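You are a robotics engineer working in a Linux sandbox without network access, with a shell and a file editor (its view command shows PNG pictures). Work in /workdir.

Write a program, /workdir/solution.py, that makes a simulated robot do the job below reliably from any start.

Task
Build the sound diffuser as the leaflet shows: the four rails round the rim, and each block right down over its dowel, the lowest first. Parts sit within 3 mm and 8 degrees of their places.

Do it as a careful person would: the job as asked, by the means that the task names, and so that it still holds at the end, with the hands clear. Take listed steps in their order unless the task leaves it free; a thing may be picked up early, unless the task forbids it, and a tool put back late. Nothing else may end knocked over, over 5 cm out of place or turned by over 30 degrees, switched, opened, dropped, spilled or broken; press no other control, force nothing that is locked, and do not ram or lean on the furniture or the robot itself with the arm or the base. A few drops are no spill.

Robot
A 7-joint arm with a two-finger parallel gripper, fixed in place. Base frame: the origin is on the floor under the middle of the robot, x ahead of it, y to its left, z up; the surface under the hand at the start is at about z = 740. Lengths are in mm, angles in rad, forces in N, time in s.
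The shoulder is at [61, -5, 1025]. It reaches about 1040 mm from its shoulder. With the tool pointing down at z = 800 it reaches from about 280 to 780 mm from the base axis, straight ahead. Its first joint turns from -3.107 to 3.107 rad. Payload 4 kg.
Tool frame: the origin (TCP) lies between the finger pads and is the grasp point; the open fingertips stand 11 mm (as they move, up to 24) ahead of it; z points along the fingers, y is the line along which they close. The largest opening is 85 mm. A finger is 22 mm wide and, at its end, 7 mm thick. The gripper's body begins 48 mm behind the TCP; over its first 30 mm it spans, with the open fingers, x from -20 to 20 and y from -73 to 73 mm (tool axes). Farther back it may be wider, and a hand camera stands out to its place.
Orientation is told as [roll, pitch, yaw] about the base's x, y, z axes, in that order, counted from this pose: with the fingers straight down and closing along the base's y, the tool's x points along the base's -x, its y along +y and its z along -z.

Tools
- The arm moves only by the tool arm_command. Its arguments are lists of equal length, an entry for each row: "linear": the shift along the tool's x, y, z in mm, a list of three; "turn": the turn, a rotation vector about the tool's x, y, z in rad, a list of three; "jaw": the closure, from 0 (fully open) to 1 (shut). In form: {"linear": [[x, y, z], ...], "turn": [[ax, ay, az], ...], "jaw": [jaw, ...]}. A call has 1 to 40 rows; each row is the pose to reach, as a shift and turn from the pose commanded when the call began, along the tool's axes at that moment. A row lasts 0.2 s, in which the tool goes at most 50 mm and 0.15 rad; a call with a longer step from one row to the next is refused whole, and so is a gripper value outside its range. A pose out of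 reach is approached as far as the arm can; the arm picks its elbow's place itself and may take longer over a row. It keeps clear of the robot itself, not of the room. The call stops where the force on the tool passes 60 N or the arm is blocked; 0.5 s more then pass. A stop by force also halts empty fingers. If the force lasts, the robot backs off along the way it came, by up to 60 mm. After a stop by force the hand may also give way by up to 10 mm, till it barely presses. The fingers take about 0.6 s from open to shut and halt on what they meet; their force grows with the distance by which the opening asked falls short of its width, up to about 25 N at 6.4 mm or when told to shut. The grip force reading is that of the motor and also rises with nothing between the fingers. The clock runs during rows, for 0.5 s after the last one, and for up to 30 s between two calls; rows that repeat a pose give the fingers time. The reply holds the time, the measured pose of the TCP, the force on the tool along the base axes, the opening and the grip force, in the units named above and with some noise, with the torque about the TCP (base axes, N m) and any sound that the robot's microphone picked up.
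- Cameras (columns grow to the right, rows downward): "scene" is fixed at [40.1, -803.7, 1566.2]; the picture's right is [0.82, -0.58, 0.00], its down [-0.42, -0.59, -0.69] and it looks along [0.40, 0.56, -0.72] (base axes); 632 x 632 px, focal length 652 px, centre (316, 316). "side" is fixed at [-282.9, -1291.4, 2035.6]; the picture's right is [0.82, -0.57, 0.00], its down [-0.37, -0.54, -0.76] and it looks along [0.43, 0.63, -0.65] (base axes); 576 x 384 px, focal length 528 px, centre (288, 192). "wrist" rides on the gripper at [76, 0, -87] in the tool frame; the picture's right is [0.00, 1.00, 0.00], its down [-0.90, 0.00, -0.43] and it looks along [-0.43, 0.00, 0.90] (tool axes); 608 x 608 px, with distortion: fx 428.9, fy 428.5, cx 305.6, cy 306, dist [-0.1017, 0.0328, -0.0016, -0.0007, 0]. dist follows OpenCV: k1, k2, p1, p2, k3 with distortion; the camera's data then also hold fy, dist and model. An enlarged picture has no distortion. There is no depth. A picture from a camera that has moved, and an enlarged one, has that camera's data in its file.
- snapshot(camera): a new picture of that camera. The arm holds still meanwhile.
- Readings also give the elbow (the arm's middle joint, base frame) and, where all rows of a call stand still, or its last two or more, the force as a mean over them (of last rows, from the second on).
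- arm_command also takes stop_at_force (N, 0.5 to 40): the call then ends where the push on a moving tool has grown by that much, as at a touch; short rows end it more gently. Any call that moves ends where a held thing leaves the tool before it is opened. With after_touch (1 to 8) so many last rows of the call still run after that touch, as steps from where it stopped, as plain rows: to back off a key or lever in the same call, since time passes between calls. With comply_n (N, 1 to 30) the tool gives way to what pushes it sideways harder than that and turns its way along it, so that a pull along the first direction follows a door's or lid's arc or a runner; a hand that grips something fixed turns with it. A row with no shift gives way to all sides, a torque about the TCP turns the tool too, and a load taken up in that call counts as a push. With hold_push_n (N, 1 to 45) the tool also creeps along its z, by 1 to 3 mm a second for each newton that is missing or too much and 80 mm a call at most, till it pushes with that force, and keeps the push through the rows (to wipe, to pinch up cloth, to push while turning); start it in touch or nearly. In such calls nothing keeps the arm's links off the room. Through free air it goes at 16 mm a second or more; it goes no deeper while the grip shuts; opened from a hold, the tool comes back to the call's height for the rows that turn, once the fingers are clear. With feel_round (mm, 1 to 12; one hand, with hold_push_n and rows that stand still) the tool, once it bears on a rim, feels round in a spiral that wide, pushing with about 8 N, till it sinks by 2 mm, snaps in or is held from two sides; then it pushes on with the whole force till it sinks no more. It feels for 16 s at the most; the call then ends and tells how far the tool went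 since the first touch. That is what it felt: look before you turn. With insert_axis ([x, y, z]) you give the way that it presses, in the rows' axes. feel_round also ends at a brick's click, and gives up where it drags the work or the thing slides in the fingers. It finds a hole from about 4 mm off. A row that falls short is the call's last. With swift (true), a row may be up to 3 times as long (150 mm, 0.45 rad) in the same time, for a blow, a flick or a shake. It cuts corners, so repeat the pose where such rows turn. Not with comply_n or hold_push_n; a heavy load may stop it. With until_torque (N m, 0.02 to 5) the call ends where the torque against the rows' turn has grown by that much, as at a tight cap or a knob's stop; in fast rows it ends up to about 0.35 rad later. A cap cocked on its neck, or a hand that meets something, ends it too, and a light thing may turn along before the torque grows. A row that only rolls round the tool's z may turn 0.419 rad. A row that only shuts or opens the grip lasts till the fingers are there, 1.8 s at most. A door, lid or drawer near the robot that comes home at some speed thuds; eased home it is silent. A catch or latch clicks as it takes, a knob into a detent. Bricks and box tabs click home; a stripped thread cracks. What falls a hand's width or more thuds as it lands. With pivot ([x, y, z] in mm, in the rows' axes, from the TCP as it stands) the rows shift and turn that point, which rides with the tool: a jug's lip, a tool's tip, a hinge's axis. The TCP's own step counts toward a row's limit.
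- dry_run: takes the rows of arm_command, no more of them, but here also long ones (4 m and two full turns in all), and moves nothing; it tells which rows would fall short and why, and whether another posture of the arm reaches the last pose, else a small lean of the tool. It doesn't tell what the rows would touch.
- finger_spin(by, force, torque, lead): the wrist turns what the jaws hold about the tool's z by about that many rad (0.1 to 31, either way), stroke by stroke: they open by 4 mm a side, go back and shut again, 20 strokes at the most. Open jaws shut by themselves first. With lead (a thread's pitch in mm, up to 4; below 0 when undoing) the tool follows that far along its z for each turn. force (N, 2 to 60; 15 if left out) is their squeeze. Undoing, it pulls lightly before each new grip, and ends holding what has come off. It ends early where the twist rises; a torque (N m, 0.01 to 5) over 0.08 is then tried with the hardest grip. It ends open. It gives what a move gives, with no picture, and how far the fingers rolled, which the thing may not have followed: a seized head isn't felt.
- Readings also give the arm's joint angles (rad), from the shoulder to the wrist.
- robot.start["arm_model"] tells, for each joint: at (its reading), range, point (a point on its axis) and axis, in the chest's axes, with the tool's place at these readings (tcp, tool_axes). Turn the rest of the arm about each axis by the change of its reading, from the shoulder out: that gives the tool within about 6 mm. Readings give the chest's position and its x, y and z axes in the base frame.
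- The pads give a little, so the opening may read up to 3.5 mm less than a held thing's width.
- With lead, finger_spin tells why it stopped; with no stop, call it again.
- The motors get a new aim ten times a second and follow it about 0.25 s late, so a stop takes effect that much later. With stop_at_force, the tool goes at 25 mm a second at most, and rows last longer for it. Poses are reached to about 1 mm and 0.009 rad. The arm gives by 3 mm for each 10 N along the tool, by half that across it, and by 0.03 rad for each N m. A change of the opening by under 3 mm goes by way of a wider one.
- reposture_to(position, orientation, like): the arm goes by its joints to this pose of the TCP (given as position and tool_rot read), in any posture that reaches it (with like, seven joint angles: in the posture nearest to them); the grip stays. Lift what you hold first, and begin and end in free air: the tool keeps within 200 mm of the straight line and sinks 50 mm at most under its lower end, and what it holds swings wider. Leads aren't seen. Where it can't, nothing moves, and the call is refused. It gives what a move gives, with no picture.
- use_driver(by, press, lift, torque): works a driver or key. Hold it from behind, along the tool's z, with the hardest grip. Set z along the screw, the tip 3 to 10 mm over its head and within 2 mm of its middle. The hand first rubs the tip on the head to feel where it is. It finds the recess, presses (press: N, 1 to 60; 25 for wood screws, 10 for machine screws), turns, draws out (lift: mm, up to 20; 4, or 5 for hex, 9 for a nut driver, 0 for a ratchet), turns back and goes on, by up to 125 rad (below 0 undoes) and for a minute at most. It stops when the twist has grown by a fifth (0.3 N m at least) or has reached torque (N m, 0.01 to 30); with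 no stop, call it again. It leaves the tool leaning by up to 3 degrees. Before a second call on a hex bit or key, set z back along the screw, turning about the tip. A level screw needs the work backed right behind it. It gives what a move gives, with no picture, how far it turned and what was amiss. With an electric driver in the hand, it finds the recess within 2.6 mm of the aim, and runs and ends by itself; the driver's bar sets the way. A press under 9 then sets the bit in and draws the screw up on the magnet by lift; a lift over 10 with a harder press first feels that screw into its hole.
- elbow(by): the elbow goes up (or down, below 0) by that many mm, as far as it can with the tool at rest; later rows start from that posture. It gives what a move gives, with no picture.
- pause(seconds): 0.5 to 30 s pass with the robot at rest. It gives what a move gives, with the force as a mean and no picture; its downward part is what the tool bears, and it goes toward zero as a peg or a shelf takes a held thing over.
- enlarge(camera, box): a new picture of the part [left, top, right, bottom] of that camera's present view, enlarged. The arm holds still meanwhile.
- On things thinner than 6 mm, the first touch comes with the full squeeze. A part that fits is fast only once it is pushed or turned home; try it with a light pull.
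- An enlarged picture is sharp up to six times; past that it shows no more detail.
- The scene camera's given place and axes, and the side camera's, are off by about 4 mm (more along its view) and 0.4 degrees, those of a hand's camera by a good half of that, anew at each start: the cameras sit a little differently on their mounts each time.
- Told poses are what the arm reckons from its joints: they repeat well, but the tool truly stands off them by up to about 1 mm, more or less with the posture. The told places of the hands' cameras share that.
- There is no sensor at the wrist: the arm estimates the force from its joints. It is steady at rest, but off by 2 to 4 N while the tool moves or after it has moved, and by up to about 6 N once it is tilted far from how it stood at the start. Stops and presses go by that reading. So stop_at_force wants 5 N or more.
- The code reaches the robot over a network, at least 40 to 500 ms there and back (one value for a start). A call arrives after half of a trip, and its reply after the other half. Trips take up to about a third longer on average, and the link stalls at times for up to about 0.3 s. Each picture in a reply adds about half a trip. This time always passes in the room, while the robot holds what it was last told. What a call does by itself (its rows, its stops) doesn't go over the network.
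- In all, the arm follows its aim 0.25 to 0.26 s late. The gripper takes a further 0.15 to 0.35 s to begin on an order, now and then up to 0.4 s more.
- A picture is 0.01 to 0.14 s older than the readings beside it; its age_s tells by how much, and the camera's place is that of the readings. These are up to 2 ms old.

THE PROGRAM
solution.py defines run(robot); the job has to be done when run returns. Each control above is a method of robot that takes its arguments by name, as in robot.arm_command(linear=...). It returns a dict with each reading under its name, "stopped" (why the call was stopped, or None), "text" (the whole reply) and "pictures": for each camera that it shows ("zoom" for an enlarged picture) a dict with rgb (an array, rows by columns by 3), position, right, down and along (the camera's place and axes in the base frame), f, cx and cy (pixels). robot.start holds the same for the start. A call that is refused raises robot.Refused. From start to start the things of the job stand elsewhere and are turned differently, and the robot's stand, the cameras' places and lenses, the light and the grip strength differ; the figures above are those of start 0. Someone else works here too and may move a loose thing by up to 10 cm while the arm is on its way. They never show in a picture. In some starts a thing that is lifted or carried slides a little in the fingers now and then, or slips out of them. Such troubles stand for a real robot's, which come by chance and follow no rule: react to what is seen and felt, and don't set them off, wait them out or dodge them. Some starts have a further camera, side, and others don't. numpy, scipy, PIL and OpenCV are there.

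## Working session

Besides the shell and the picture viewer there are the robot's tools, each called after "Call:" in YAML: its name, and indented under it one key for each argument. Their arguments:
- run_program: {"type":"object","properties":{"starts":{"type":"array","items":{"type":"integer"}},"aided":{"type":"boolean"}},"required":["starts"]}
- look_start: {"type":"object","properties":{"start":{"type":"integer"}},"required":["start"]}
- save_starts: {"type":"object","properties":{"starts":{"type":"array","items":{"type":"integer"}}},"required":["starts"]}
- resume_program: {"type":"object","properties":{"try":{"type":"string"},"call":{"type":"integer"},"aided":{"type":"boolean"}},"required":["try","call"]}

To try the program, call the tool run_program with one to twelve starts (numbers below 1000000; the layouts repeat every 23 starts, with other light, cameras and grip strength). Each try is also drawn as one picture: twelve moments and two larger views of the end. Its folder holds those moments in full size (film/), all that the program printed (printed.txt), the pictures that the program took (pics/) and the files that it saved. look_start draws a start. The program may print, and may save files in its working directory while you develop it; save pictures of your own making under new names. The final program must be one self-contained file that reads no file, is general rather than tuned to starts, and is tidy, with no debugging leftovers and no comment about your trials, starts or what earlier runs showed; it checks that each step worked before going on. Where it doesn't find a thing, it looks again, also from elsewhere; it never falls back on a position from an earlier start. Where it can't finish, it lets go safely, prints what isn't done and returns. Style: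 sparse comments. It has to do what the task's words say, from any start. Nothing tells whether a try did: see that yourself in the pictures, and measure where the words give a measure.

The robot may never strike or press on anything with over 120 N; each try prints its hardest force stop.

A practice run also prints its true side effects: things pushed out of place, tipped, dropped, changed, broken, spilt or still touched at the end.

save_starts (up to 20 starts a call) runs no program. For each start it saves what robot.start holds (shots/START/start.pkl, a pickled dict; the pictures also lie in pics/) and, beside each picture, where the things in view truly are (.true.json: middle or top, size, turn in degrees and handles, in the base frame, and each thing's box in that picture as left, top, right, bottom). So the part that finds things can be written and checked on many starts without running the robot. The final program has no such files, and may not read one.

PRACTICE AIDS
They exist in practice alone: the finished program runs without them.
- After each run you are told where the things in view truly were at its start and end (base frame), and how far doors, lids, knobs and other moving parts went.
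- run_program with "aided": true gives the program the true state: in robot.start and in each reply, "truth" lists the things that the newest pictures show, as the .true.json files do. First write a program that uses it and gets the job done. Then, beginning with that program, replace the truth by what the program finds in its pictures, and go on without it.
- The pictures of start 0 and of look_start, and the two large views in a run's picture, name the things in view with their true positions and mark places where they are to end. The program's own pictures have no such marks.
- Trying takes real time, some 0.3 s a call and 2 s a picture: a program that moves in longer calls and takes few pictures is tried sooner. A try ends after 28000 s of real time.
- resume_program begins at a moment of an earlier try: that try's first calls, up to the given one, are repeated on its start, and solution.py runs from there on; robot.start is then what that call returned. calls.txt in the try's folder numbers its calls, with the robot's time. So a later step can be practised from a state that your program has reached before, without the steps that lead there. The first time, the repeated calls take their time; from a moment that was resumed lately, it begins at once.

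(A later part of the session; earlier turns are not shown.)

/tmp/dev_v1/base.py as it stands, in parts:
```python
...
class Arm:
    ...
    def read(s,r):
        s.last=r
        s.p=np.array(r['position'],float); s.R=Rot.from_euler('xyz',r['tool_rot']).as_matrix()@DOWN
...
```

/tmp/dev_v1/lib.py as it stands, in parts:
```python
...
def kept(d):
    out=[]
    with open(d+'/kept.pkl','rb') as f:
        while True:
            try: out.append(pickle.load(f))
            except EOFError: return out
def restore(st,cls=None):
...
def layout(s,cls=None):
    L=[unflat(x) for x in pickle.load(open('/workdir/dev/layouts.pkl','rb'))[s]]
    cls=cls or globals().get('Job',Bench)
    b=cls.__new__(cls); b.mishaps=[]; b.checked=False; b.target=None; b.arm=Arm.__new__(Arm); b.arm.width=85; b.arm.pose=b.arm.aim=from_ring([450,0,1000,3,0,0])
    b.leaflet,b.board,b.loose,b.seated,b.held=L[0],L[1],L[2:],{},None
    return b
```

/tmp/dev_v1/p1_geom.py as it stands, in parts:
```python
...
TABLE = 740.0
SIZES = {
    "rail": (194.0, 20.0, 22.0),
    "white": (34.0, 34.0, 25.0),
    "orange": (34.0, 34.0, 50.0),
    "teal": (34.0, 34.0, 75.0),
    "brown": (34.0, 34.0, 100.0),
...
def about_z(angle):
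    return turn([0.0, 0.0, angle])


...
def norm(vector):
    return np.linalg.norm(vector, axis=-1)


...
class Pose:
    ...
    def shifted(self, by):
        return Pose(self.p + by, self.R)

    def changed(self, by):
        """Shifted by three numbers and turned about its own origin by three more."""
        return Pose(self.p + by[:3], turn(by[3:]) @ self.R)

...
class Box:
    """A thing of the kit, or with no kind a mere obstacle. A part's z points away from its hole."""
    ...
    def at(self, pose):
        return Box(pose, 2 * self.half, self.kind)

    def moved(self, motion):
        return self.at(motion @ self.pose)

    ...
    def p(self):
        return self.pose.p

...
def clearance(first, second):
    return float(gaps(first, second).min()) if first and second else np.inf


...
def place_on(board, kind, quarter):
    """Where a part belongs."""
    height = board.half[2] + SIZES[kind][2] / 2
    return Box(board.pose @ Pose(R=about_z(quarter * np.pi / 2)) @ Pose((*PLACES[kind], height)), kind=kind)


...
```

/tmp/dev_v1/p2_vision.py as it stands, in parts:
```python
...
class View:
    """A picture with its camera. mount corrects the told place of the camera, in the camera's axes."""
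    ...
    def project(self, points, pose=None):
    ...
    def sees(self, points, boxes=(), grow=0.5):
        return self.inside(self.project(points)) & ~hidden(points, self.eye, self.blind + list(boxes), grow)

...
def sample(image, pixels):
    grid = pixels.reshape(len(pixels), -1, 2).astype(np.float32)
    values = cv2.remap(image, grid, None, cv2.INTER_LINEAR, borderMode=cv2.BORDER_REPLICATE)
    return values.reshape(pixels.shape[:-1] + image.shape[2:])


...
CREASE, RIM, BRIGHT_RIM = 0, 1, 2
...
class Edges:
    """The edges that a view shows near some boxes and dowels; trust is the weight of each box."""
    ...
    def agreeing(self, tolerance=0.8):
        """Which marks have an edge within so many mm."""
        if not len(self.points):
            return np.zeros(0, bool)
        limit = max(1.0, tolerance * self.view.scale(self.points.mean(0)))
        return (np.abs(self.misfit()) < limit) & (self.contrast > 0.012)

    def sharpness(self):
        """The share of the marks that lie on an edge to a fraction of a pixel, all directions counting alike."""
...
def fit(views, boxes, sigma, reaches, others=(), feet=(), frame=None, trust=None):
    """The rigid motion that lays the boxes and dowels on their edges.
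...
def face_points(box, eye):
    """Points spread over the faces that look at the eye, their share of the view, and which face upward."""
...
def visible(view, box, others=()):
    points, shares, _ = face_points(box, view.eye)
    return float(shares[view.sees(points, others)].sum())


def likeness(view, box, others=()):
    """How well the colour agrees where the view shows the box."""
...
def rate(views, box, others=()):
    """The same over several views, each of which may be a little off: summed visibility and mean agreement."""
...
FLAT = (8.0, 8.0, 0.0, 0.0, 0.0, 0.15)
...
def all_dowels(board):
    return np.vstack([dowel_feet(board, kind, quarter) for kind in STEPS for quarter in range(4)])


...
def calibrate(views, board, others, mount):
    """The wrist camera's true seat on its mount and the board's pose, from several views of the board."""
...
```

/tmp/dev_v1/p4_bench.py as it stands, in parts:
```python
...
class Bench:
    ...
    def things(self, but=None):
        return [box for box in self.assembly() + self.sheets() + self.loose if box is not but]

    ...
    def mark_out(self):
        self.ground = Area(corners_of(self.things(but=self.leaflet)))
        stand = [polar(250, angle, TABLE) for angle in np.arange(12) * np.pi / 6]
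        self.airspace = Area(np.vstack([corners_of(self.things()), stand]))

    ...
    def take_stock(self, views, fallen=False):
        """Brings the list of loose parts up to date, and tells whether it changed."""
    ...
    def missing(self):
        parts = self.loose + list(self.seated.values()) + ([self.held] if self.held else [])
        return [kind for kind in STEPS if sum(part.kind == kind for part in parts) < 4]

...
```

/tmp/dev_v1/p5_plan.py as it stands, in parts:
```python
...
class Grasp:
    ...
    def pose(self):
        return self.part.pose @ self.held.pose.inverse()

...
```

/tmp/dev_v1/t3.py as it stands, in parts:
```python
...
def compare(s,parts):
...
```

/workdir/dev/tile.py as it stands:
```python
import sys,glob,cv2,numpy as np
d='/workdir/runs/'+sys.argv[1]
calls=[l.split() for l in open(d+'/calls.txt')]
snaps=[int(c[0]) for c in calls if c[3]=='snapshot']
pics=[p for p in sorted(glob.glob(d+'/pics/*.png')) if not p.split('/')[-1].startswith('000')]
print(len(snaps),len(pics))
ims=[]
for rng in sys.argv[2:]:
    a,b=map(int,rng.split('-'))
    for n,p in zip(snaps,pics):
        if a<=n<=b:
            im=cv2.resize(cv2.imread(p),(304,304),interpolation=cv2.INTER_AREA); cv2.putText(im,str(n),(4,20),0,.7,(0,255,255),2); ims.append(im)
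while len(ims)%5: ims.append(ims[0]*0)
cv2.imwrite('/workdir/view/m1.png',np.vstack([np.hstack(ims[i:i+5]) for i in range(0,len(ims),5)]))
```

View /workdir/view/m1.png

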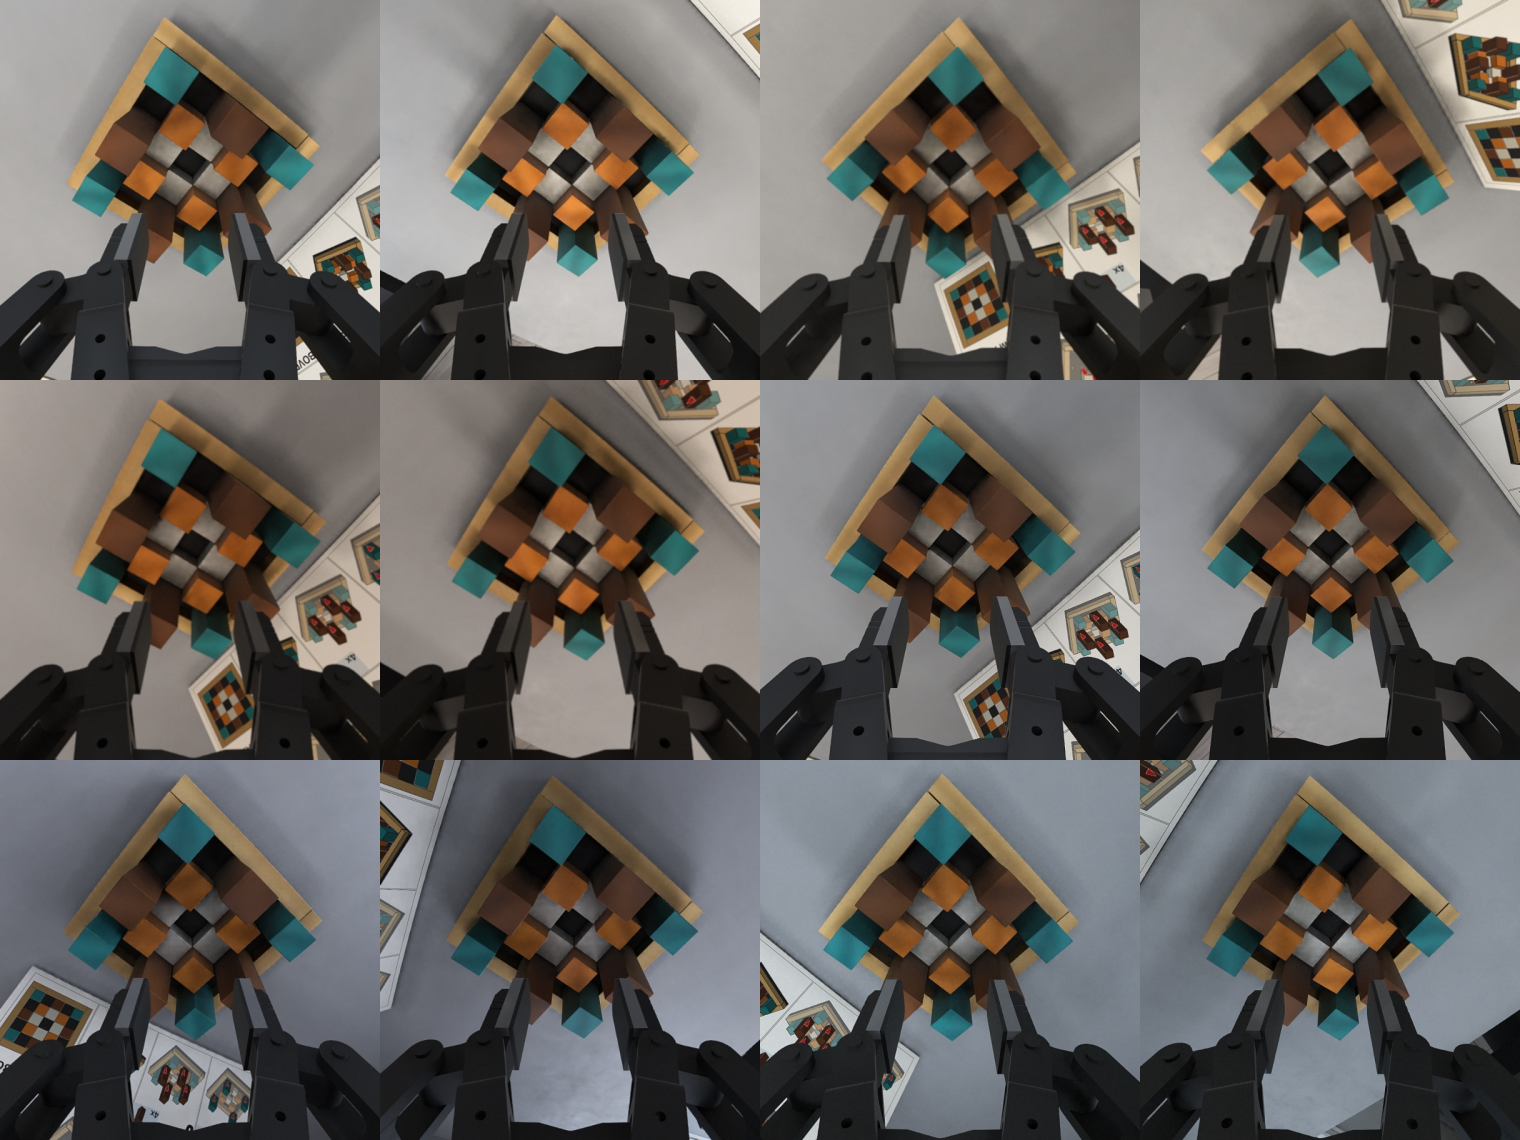

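Call:
run_program:
  starts: [126,128,132,133,134,136]

```text
start 126: the program ran to its end; ended at 945 s after 459 calls; force stops 0; side effects: none; picture: runs/025_start126/film.png
truly, at the start (base frame, mm): dowel board middle [517.0, -186.0, 755.0], turned -102.0 degrees; frame rail middle [513.0, -675.0, 751.0], turned 126.0 degrees; frame rail middle [624.0, -548.0, 751.0], turned -1.0 degrees; frame rail middle [541.0, 187.0, 751.0], turned 3.0 degrees; frame rail middle [679.0, 299.0, 751.0], turned -176.0 degrees; white block middle [471.0, -356.0, 752.0], turned -76.0 degrees; white block middle [405.0, -411.0, 752.0], turned -95.0 degrees; white block middle [440.0, -14.0, 752.0], turned -83.0 degrees; white block middle [482.0, -480.0, 752.0], turned -59.0 degrees; orange block middle [592.0, 110.0, 765.0], turned 178.0 degrees; orange block middle [545.0, -350.0, 765.0], turned -85.0 degrees; orange block middle [513.0, 75.0, 765.0], turned -88.0 degrees; orange block middle [344.0, 119.0, 765.0], turned -81.0 degrees; teal block middle [568.0, -405.0, 777.0], turned -88.0 degrees; teal block middle [541.0, -20.0, 777.0], turned -72.0 degrees; teal block middle [550.0, -469.0, 777.0], turned -82.0 degrees
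truly, at the end (base frame, mm): dowel board middle [518.0, -186.0, 755.0], turned -102.0 degrees; frame rail middle [420.0, -176.0, 771.0], turned -102.0 degrees; frame rail middle [507.0, -284.0, 771.0], turned -12.0 degrees; frame rail middle [528.0, -88.0, 771.0], turned -12.0 degrees; frame rail middle [616.0, -197.0, 771.0], turned 78.0 degrees; white block middle [484.0, -179.0, 772.0], turned -12.0 degrees; white block middle [511.0, -220.0, 772.0], turned 168.0 degrees; white block middle [552.0, -193.0, 772.0], turned -12.0 degrees; white block middle [525.0, -152.0, 772.0], turned -12.0 degrees; orange block middle [477.0, -214.0, 785.0], turned 79.0 degrees; orange block middle [491.0, -145.0, 785.0], turned 76.0 degrees; orange block middle [559.0, -159.0, 785.0], turned -12.0 degrees; orange block middle [545.0, -228.0, 785.0], turned -102.0 degrees; teal block middle [435.0, -240.0, 797.0], turned 168.0 degrees; teal block middle [572.0, -270.0, 797.0], turned -12.0 degrees; teal block middle [464.0, -104.0, 797.0], turned -12.0 degrees
All 20 parts are seated.

start 128: the program ran to its end; ended at 1769 s after 805 calls; force stops 0; side effects: none; picture: runs/025_start128/film.png
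truly, at the start (base frame, mm): dowel board middle [504.0, -223.0, 755.0], turned -95.0 degrees; frame rail middle [611.0, -666.0, 751.0], turned 7.0 degrees; frame rail middle [526.0, -608.0, 751.0], turned -2.0 degrees; frame rail middle [647.0, 147.0, 751.0], turned 13.0 degrees; frame rail middle [699.0, 274.0, 751.0], turned -1.0 degrees; white block middle [380.0, -382.0, 752.0], turned -114.0 degrees; white block middle [451.0, -409.0, 752.0], turned -111.0 degrees; white block middle [459.0, -47.0, 752.0], turned -82.0 degrees; white block middle [431.0, -531.0, 752.0], turned -94.0 degrees; orange block middle [384.0, 14.0, 765.0], turned -65.0 degrees; orange block middle [527.0, -382.0, 765.0], turned -97.0 degrees; orange block middle [468.0, 21.0, 765.0], turned -84.0 degrees; orange block middle [538.0, 22.0, 765.0], turned -108.0 degrees; teal block middle [536.0, -467.0, 777.0], turned -71.0 degrees; teal block middle [541.0, -46.0, 777.0], turned 99.0 degrees; teal block middle [554.0, -555.0, 777.0], turned -109.0 degrees
truly, at the end (base frame, mm): dowel board middle [504.0, -224.0, 755.0], turned -95.0 degrees; frame rail middle [502.0, -125.0, 771.0], turned 176.0 degrees; frame rail middle [406.0, -226.0, 771.0], turned -95.0 degrees; frame rail middle [602.0, -222.0, 771.0], turned 85.0 degrees; frame rail middle [506.0, -322.0, 771.0], turned 175.0 degrees; white block middle [539.0, -226.0, 772.0], turned 175.0 degrees; white block middle [469.0, -221.0, 772.0], turned -4.0 degrees; white block middle [507.0, -189.0, 772.0], turned -94.0 degrees; white block middle [501.0, -258.0, 772.0], turned 175.0 degrees; orange block middle [536.0, -261.0, 785.0], turned -6.0 degrees; orange block middle [466.0, -255.0, 785.0], turned -95.0 degrees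; orange block middle [542.0, -191.0, 785.0], turned -4.0 degrees; orange block middle [472.0, -186.0, 785.0], turned -94.0 degrees; teal block middle [429.0, -287.0, 797.0], turned 85.0 degrees; teal block middle [579.0, -160.0, 797.0], turned 175.0 degrees; teal block middle [439.0, -148.0, 797.0], turned -5.0 degrees
Setback with 2 parts seated: the hand was stopped as it rose.
Setback with 2 parts seated: the hand was stopped as it rose.
Setback with 7 parts seated: the hand was stopped as it rose.
Setback with 14 parts seated: the hand was stopped on its way.
Setback with 16 parts seated: the hand was stopped as it rose.
Setback with 19 parts seated: the hand was stopped on its way.
All 20 parts are seated.

start 132: the program ran to its end; ended at 951 s after 466 calls; force stops 0; side effects: none; picture: runs/025_start132/film.png
truly, at the start (base frame, mm): dowel board middle [612.0, -180.0, 755.0], turned -90.0 degrees; frame rail middle [584.0, -659.0, 751.0], turned 1.0 degrees; frame rail middle [696.0, -565.0, 751.0], turned -5.0 degrees; frame rail middle [596.0, 202.0, 751.0], turned 4.0 degrees; frame rail middle [632.0, 266.0, 751.0], turned -4.0 degrees; white block middle [451.0, -302.0, 752.0], turned 66.0 degrees; white block middle [427.0, -381.0, 752.0], turned -105.0 degrees; white block middle [441.0, -80.0, 752.0], turned 94.0 degrees; white block middle [526.0, -495.0, 752.0], turned -57.0 degrees; orange block middle [419.0, -9.0, 765.0], turned -57.0 degrees; orange block middle [592.0, -341.0, 765.0], turned -80.0 degrees; orange block middle [546.0, 86.0, 765.0], turned -89.0 degrees; orange block middle [459.0, 149.0, 765.0], turned 154.0 degrees; teal block middle [701.0, -396.0, 777.0], turned -101.0 degrees; teal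 block middle [595.0, -21.0, 777.0], turned 16.0 degrees; teal block middle [460.0, -446.0, 777.0], turned -64.0 degrees
truly, at the end (base frame, mm): dowel board middle [612.0, -180.0, 755.0], turned -90.0 degrees; frame rail middle [602.0, -82.0, 771.0], turned 0.0 degrees; frame rail middle [622.0, -278.0, 771.0], turned 0.0 degrees; frame rail middle [710.0, -170.0, 771.0], turned 90.0 degrees; frame rail middle [514.0, -190.0, 771.0], turned 90.0 degrees; white block middle [612.0, -215.0, 772.0], turned 0.0 degrees; white block middle [612.0, -145.0, 772.0], turned 0.0 degrees; white block middle [577.0, -180.0, 772.0], turned 90.0 degrees; white block middle [647.0, -180.0, 772.0], turned 0.0 degrees; orange block middle [647.0, -215.0, 785.0], turned -1.0 degrees; orange block middle [577.0, -145.0, 785.0], turned 0.0 degrees; orange block middle [577.0, -215.0, 785.0], turned -177.0 degrees; orange block middle [647.0, -145.0, 785.0], turned -86.0 degrees; teal block middle [542.0, -110.0, 797.0], turned 0.0 degrees; teal block middle [682.0, -250.0, 797.0], turned 90.0 degrees; teal block middle [542.0, -250.0, 797.0], turned -90.0 degrees
All 20 parts are seated.

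start 133: the program ran to its end; ended at 1131 s after 528 calls; force stops 0; side effects: none; picture: runs/025_start133/film.png
truly, at the start (base frame, mm): dowel board middle [628.0, -54.0, 755.0], turned -90.0 degrees; frame rail middle [440.0, -548.0, 751.0], turned -116.0 degrees; frame rail middle [696.0, -466.0, 751.0], turned 5.0 degrees; frame rail middle [532.0, 320.0, 751.0], turned 6.0 degrees; frame rail middle [736.0, 392.0, 751.0], turned -50.0 degrees; white block middle [416.0, -167.0, 752.0], turned -60.0 degrees; white block middle [503.0, -256.0, 752.0], turned -39.0 degrees; white block middle [622.0, 157.0, 752.0], turned -109.0 degrees; white block middle [650.0, -383.0, 752.0], turned -125.0 degrees; orange block middle [585.0, 220.0, 765.0], turned -76.0 degrees; orange block middle [626.0, -219.0, 765.0], turned 179.0 degrees; orange block middle [508.0, 164.0, 765.0], turned -96.0 degrees; orange block middle [444.0, 222.0, 765.0], turned -120.0 degrees; teal block middle [601.0, -281.0, 777.0], turned -69.0 degrees; teal block middle [585.0, 101.0, 777.0], turned -83.0 degrees; teal block middle [582.0, -388.0, 777.0], turned -104.0 degrees
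truly, at the end (base frame, mm): dowel board middle [628.0, -54.0, 755.0], turned -90.0 degrees; frame rail middle [637.0, -152.0, 771.0], turned 180.0 degrees; frame rail middle [529.0, -64.0, 771.0], turned 90.0 degrees; frame rail middle [726.0, -45.0, 771.0], turned 90.0 degrees; frame rail middle [618.0, 44.0, 771.0], turned 0.0 degrees; white block middle [593.0, -54.0, 772.0], turned -91.0 degrees; white block middle [663.0, -55.0, 772.0], turned -1.0 degrees; white block middle [628.0, -19.0, 772.0], turned -1.0 degrees; white block middle [628.0, -89.0, 772.0], turned 180.0 degrees; orange block middle [593.0, -89.0, 785.0], turned -91.0 degrees; orange block middle [593.0, -19.0, 785.0], turned -1.0 degrees; orange block middle [663.0, -19.0, 785.0], turned 2.0 degrees; orange block middle [662.0, -89.0, 785.0], turned -90.0 degrees; teal block middle [698.0, 16.0, 797.0], turned 0.0 degrees; teal block middle [697.0, -125.0, 797.0], turned -90.0 degrees; teal block middle [558.0, 16.0, 797.0], turned -1.0 degrees
All 20 parts are seated.

start 134: the program ran to its end; ended at 1100 s after 508 calls; force stops 0; side effects: none; picture: runs/025_start134/film.png
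truly, at the start (base frame, mm): dowel board middle [502.0, -242.0, 755.0], turned 86.0 degrees; frame rail middle [479.0, -730.0, 751.0], turned 66.0 degrees; frame rail middle [681.0, -619.0, 751.0], turned 6.0 degrees; frame rail middle [577.0, 176.0, 751.0], turned 15.0 degrees; frame rail middle [569.0, 303.0, 751.0], turned 153.0 degrees; white block middle [480.0, -408.0, 752.0], turned -114.0 degrees; white block middle [407.0, -407.0, 752.0], turned -56.0 degrees; white block middle [526.0, -84.0, 752.0], turned -72.0 degrees; white block middle [426.0, -480.0, 752.0], turned -78.0 degrees; orange block middle [447.0, -70.0, 765.0], turned -69.0 degrees; orange block middle [591.0, -401.0, 765.0], turned -87.0 degrees; orange block middle [566.0, 0.0, 765.0], turned -57.0 degrees; orange block middle [407.0, -5.0, 765.0], turned 138.0 degrees; teal block middle [603.0, -478.0, 777.0], turned -100.0 degrees; teal block middle [606.0, -65.0, 777.0], turned -93.0 degrees; teal block middle [618.0, -535.0, 777.0], turned -80.0 degrees
truly, at the end (base frame, mm): dowel board middle [502.0, -242.0, 755.0], turned 86.0 degrees; frame rail middle [403.0, -246.0, 771.0], turned 86.0 degrees; frame rail middle [498.0, -143.0, 771.0], turned 176.0 degrees; frame rail middle [600.0, -238.0, 771.0], turned 86.0 degrees; frame rail middle [506.0, -340.0, 771.0], turned -4.0 degrees; white block middle [537.0, -244.0, 772.0], turned 176.0 degrees; white block middle [467.0, -240.0, 772.0], turned -93.0 degrees; white block middle [500.0, -277.0, 772.0], turned 177.0 degrees; white block middle [504.0, -207.0, 772.0], turned 87.0 degrees; orange block middle [539.0, -209.0, 785.0], turned -4.0 degrees; orange block middle [469.0, -205.0, 785.0], turned -4.0 degrees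; orange block middle [465.0, -274.0, 785.0], turned -94.0 degrees; orange block middle [534.0, -279.0, 785.0], turned 86.0 degrees; teal block middle [437.0, -168.0, 797.0], turned -4.0 degrees; teal block middle [576.0, -177.0, 797.0], turned 86.0 degrees; teal block middle [567.0, -316.0, 797.0], turned 176.0 degrees
All 20 parts are seated.

start 136: the program ran to its end; ended at 1026 s after 500 calls; force stops 0; side effects: none; picture: runs/025_start136/film.png
truly, at the start (base frame, mm): dowel board middle [393.0, -71.0, 755.0], turned -8.0 degrees; frame rail middle [442.0, -544.0, 751.0], turned -161.0 degrees; frame rail middle [516.0, -461.0, 751.0], turned 2.0 degrees; frame rail middle [512.0, 299.0, 751.0], turned -2.0 degrees; frame rail middle [488.0, 393.0, 751.0], turned -1.0 degrees; white block middle [476.0, -249.0, 752.0], turned -77.0 degrees; white block middle [407.0, -243.0, 752.0], turned -64.0 degrees; white block middle [444.0, 85.0, 752.0], turned -92.0 degrees; white block middle [481.0, -311.0, 752.0], turned -95.0 degrees; orange block middle [395.0, 170.0, 765.0], turned -101.0 degrees; orange block middle [570.0, -173.0, 765.0], turned -108.0 degrees; orange block middle [598.0, 188.0, 765.0], turned -92.0 degrees; orange block middle [447.0, 210.0, 765.0], turned -90.0 degrees; teal block middle [537.0, -307.0, 777.0], turned -87.0 degrees; teal block middle [602.0, 75.0, 777.0], turned 160.0 degrees; teal block middle [418.0, -333.0, 777.0], turned -107.0 degrees
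truly, at the end (base frame, mm): dowel board middle [393.0, -71.0, 755.0], turned -8.0 degrees; frame rail middle [397.0, 28.0, 771.0], turned 171.0 degrees; frame rail middle [491.0, -75.0, 771.0], turned -98.0 degrees; frame rail middle [389.0, -169.0, 771.0], turned 172.0 degrees; frame rail middle [295.0, -66.0, 771.0], turned 82.0 degrees; white block middle [398.0, -36.0, 772.0], turned 82.0 degrees; white block middle [358.0, -66.0, 772.0], turned -8.0 degrees; white block middle [427.0, -76.0, 772.0], turned -8.0 degrees; white block middle [481.0, -311.0, 752.0], turned -95.0 degrees; orange block middle [395.0, 170.0, 765.0], turned -101.0 degrees; orange block middle [570.0, -173.0, 765.0], turned -108.0 degrees; orange block middle [598.0, 188.0, 765.0], turned -92.0 degrees; orange block middle [447.0, 210.0, 765.0], turned -90.0 degrees; teal block middle [537.0, -307.0, 777.0], turned -87.0 degrees; teal block middle [602.0, 75.0, 777.0], turned 160.0 degrees; teal block middle [418.0, -333.0, 777.0], turned -107.0 degrees
Stopped: nothing more comes of it.
Not seated: 1 x white, 4 x orange, 4 x teal, 4 x brown.
```

```bash
cd /workdir; sed -n 195,290p runs/025_start136/calls.txt | tr '\n' ';'; python3 dev/tile.py 025_start136 205-262
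```

```text
195 401.8 s snapshot;196 405.6 s arm_command;197 405.6 s snapshot;198 408.7 s elbow;199 414.7 s arm_command;200 415.7 s arm_command;201 415.8 s snapshot;202 417.8 s arm_command;203 421.6 s arm_command;204 421.7 s snapshot;205 423.5 s arm_command;206 424.6 s elbow;207 428.8 s arm_command;208 428.9 s snapshot;209 430.7 s elbow;210 434.3 s arm_command;211 434.4 s snapshot;212 438.7 s arm_command;213 438.8 s snapshot;214 442.5 s arm_command;215 442.6 s snapshot;216 444.9 s elbow;217 451.1 s arm_command;218 452.1 s arm_command;219 452.2 s snapshot;220 454.3 s arm_command;221 458.2 s arm_command;222 458.2 s snapshot;223 460.0 s arm_command;224 464.2 s arm_command;225 464.3 s snapshot;226 466.1 s elbow;227 469.7 s arm_command;228 469.8 s snapshot;229 474.1 s arm_command;230 474.2 s snapshot;231 475.5 s elbow;232 479.1 s arm_command;233 479.1 s snapshot;234 481.9 s elbow;235 487.9 s arm_command;236 488.9 s arm_command;237 488.9 s snapshot;238 490.9 s arm_command;239 494.8 s arm_command;240 494.8 s snapshot;241 496.6 s arm_command;242 500.8 s arm_command;243 500.9 s snapshot;244 502.9 s elbow;245 506.5 s arm_command;246 506.6 s snapshot;247 510.9 s arm_command;248 511.0 s snapshot;249 512.3 s elbow;250 515.9 s arm_command;251 516.0 s snapshot;252 518.5 s elbow;253 524.5 s arm_command;254 525.5 s arm_command;255 525.5 s snapshot;256 527.5 s arm_command;257 531.4 s arm_command;258 531.4 s snapshot;259 533.2 s arm_command;260 537.5 s arm_command;261 537.5 s snapshot;262 539.5 s elbow;263 543.1 s arm_command;264 543.1 s snapshot;265 547.5 s arm_command;266 547.5 s snapshot;267 548.9 s elbow;268 552.5 s arm_command;269 552.6 s snapshot;270 555.0 s elbow;271 561.2 s arm_command;272 562.2 s arm_command;273 562.3 s snapshot;274 564.4 s arm_command;275 568.3 s arm_command;276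 568.4 s snapshot;277 570.1 s arm_command;278 574.4 s arm_command;279 574.4 s snapshot;280 576.5 s elbow;281 580.1 s arm_command;282 580.1 s snapshot;283 584.5 s arm_command;284 584.5 s snapshot;285 585.9 s elbow;286 589.5 s arm_command;287 589.6 s snapshot;288 591.9 s elbow;289 597.9 s arm_command;290 598.9 s arm_command;166 166
```

View /workdir/view/m1.png

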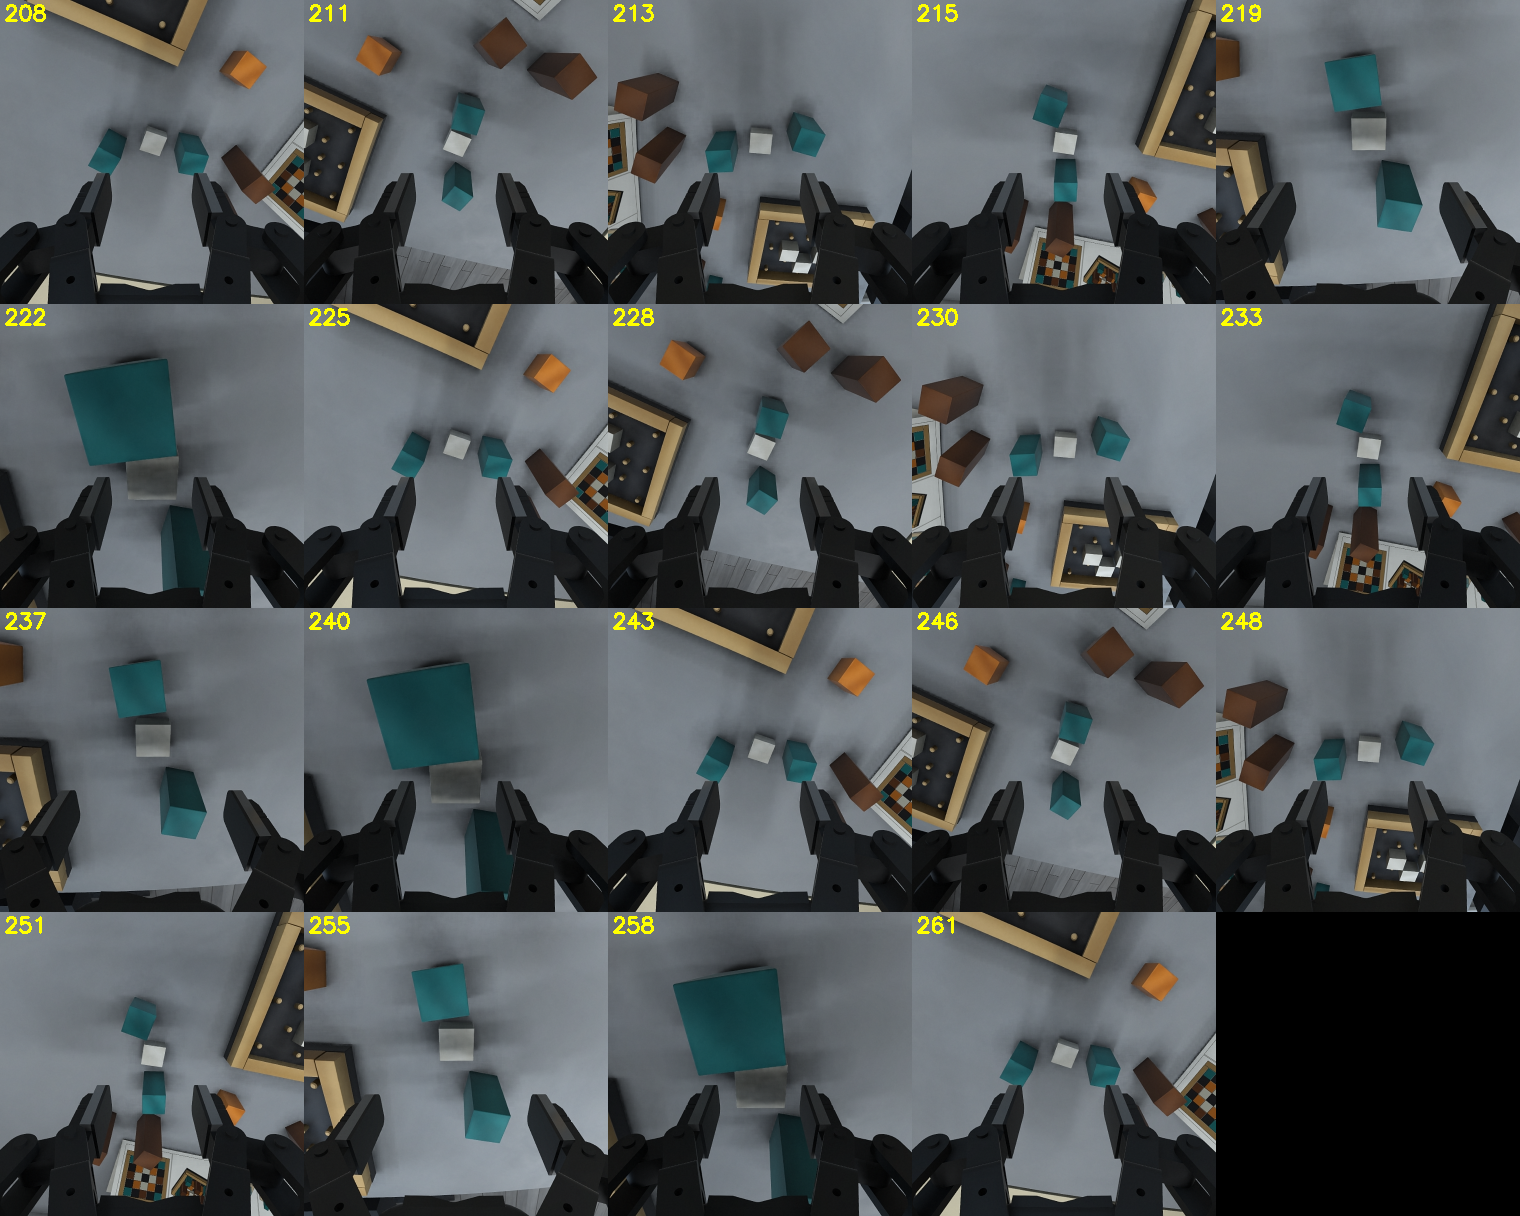

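```bash
cd /workdir; cat > dev/t40.py <<'E'
exec(open('/workdir/dev/lib.py').read())
def load(p):
    j=json.load(open(p[:-4]+'.json')); j['rgb']=np.array(Image.open(p).convert('RGB')); return j
d='/workdir/runs/025_start136'
snaps=[int(l.split()[0]) for l in open(d+'/calls.txt') if l.split()[3]=='snapshot']
pics=dict(zip(snaps,[p for p in sorted(glob.glob(d+'/pics/*.png')) if not p.split('/')[-1].startswith('000')]))
board=Box(Pose((393,-71,750),about_z(np.radians(-8))),kind='board')
early=[View(load(p),Pose(),85.0) for n,p in list(pics.items())[:16] if 'wrist' in p]
early=[v for v in early if v.sees(all_dowels(board)).sum()>5]
mount,board,ag=calibrate(early,board,[],Pose())
mk=lambda k,x,y,a: Box(Pose((x,y,TABLE+SIZES[k][2]/2),about_z(np.radians(a))),kind=k)
white=mk('white',481,-311,-95); others=[board,mk('teal',537,-307,-87),mk('teal',418,-333,-107)]
for n,w in ((201,85),(204,50),(208,50),(219,85),(222,50),(240,50)):
    v=View(load(pics[n]),mount,w,others+[white],early[-1].grey)
    f=white.moved(fit([v],[white],FLAT,(4,2,1),others))
    pts,sh,up=face_points(f,v.eye); seen=v.sees(pts,others)
    e=Edges(v,[f],(),others,1.5); level=np.percentile(sample(v.light,v.project(pts[seen])),70)
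    print(n,f.p,'vis %.2f'%visible(v,white,others),rate([v],f,others),'level %.2f'%level,'agree',e.agreeing().mean().round(2),'beyond',np.percentile(sample(v.light,e.edge+4*e.normal)[e.type==RIM]-level,(10,50,90)))
    if len(sys.argv)>1:
        print('   known:',rate([v],f,others,-1.0),'empty spots',[round(rate([v],g.moved(fit([v],[g],FLAT,(4,2,1),others)),others,-1.0)[1],2) for g in (white.at(white.pose.shifted(s)) for s in ((0,45,0),(0,-45,0),(0,12,0),(-9,-9,0)))])
E
python3 dev/t40.py
```

```text
201 [ 480.44 -311.51  752.5 ] vis 1.00 (1.0, 0.8742138364779874) level -0.04 agree 0.94 beyond [-1.07 -0.64 -0.15]
204 [ 480.35 -311.81  752.5 ] vis 0.65 (0.6811193089379143, 0.3793103448275862) level -0.23 agree 0.96 beyond [-0.62 -0.02  0.12]
208 [ 480.58 -311.66  752.5 ] vis 1.00 (1.0, 0.8095238095238095) level 0.17 agree 0.87 beyond [-1.01 -0.69 -0.45]
219 [ 480.58 -311.59  752.5 ] vis 1.00 (1.0, 0.9371069182389937) level -0.05 agree 1.0 beyond [-1.07 -0.61 -0.16]
222 [ 480.49 -311.65  752.5 ] vis 0.65 (0.6815768403704332, 0.2962962962962962) level -0.23 agree 0.96 beyond [-0.59 -0.01  0.08]
240 [ 480.37 -311.35  752.5 ] vis 0.65 (0.6817879151032515, 0.3333333333333333) level -0.23 agree 1.0 beyond [-0.59 -0.01  0.09]
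```

```bash
cd /workdir; cat > dev/t41.py <<'E'
exec(open('/workdir/dev/t40.py').read().split("mk=lambda")[0])
b=layout(21); b.ground=b.airspace=None; b.mount=mount; b.grey=early[-1].grey; b.board=board
b.seated={('rail',q):place_on(board,'rail',q) for q in range(4)}
for q in range(4):
    p=place_on(board,'white',q)
    if min(norm(p.p[:2]-x) for x in ((398,-36),(358,-66),(427,-76)))<3: b.seated['white',q]=p
b.loose=[p for p in b.loose if p.kind!='rail' and (p.kind!='white' or norm(p.p[:2]-(481,-311))<15)]
b.mark_out(); print(b.missing(),[(p.kind,p.p) for p in b.loose if p.kind=='white'])
def trace(*a):
    if a[0]!='hole': print('   ',*a)
def V(n,w):
    v=View(load(pics[n]),mount,w,b.things(),b.grey); b.grey=v.grey; return v
white=[p for p in b.loose if p.kind=='white'][0]
for k in range(0,3):
    base=[(201,204,(208,211,213,215)),(219,222,(225,228,230,233)),(237,240,(243,246,248,251))][k]
    for n,w in zip(base[:2],(85,50)):
        g,c=b.compare([V(n,w)]); print(n,'quality %.2f'%white.quality,len(g),len(c))
    print('search changed',b.take_stock([V(n,50) for n in base[2]],True))
E
python3 dev/t41.py
```

```text
[] [('white', array([ 481. , -311. ,  752.5]))]
201 quality 0.87 0 0
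    stock: gone [('white', array([ 480., -312.,  752.]), 0.0)] come []
204 quality 0.00 1 0
search changed False
219 quality 0.94 0 0
    stock: gone [('white', array([ 481., -312.,  752.]), 0.0)] come []
222 quality 0.00 1 0
search changed False
237 quality 0.87 0 0
    stock: gone [('white', array([ 481., -312.,  752.]), 0.0)] come []
240 quality 0.00 1 0
search changed False
```

```bash
cd /workdir; cat > dev/t42.py <<'E'
exec(open('/workdir/dev/lib.py').read())
rng=np.random.default_rng(0); T=[];F=[]
for d in sys.argv[1:]:
    K=kept('/workdir/runs/'+d)
    for st in K[17:110]:
        if st['picture'] is None or st['held'] is not None: continue
        b,_=restore(dict(st,picture=None))
        ws=[p for p in b.loose if p.kind=='white' and norm((p.p-b.arm.pose.p)[:2])<130]
        if not ws or b.arm.pose.p[2]>900: continue
        b,v=restore(st)
        for p in [p for p in b.loose if p.kind=='white']:
            others=b.things(but=p)
            if visible(v,p,others)<.45: continue
            def score(box,others):
                f=box.moved(fit([v],[box],FLAT,(4,2,1),others))
                return rate([v],f,others)[1],Edges(v,[f],(),others,1.0).sharpness()*likeness(v,f,others),norm(f.p-p.p)
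            T.append(score(p,others))
            for _ in range(3):
                a=rng.uniform(0,6.3); r=rng.choice([10,18,30,45,70]); g=p.at(p.pose.changed(np.r_[r*np.cos(a),r*np.sin(a),0,0,0,rng.uniform(-.3,.3)]))
                if clearance([g],others)>0 and visible(v,g,others)>.45:
                    s=score(g,others)
                    if s[2]>3: F.append(s)
T,F=np.array(T),np.array(F); print(len(T),len(F))
for name,A,q in (('true',T,(0,2,5,10,25,50)),('false',F,(50,75,90,95,98,100))):
    print(name,q,'rate',np.percentile(A[:,0],q),'sharp',np.percentile(A[:,1],q))
E
(python3 dev/t42.py 019_start47 017_start16 016_start45 > /tmp/a.txt 2>&1 & python3 dev/t42.py 019_start50 017_start61 020_start49 > /tmp/b.txt 2>&1; wait); cat /tmp/a.txt /tmp/b.txt; sed -i 's/^    if len(sys.argv)>1:/    print("   sharp %.2f"%(Edges(v,[f],(),others,1.0).sharpness()*likeness(v,f,others)))\n    if 0:/' dev/t40.py; python3 dev/t40.py | grep sharp
```

```text
46 120
true (0, 2, 5, 10, 25, 50) rate [0.52 0.57 0.71 0.78 0.92 0.97] sharp [0.47 0.68 0.71 0.73 0.81 0.85]
false (50, 75, 90, 95, 98, 100) rate [0.13 0.24 0.41 0.53 0.68 0.73] sharp [0.13 0.23 0.32 0.36 0.49 0.61]
45 110
true (0, 2, 5, 10, 25, 50) rate [0.57 0.61 0.65 0.71 0.93 0.97] sharp [0.68 0.72 0.74 0.76 0.79 0.85]
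false (50, 75, 90, 95, 98, 100) rate [0.11 0.27 0.47 0.5  0.59 0.63] sharp [0.12 0.22 0.32 0.36 0.46 0.62]
   sharp 0.84
   sharp 0.77
   sharp 0.80
   sharp 0.90
   sharp 0.88
   sharp 0.89
```

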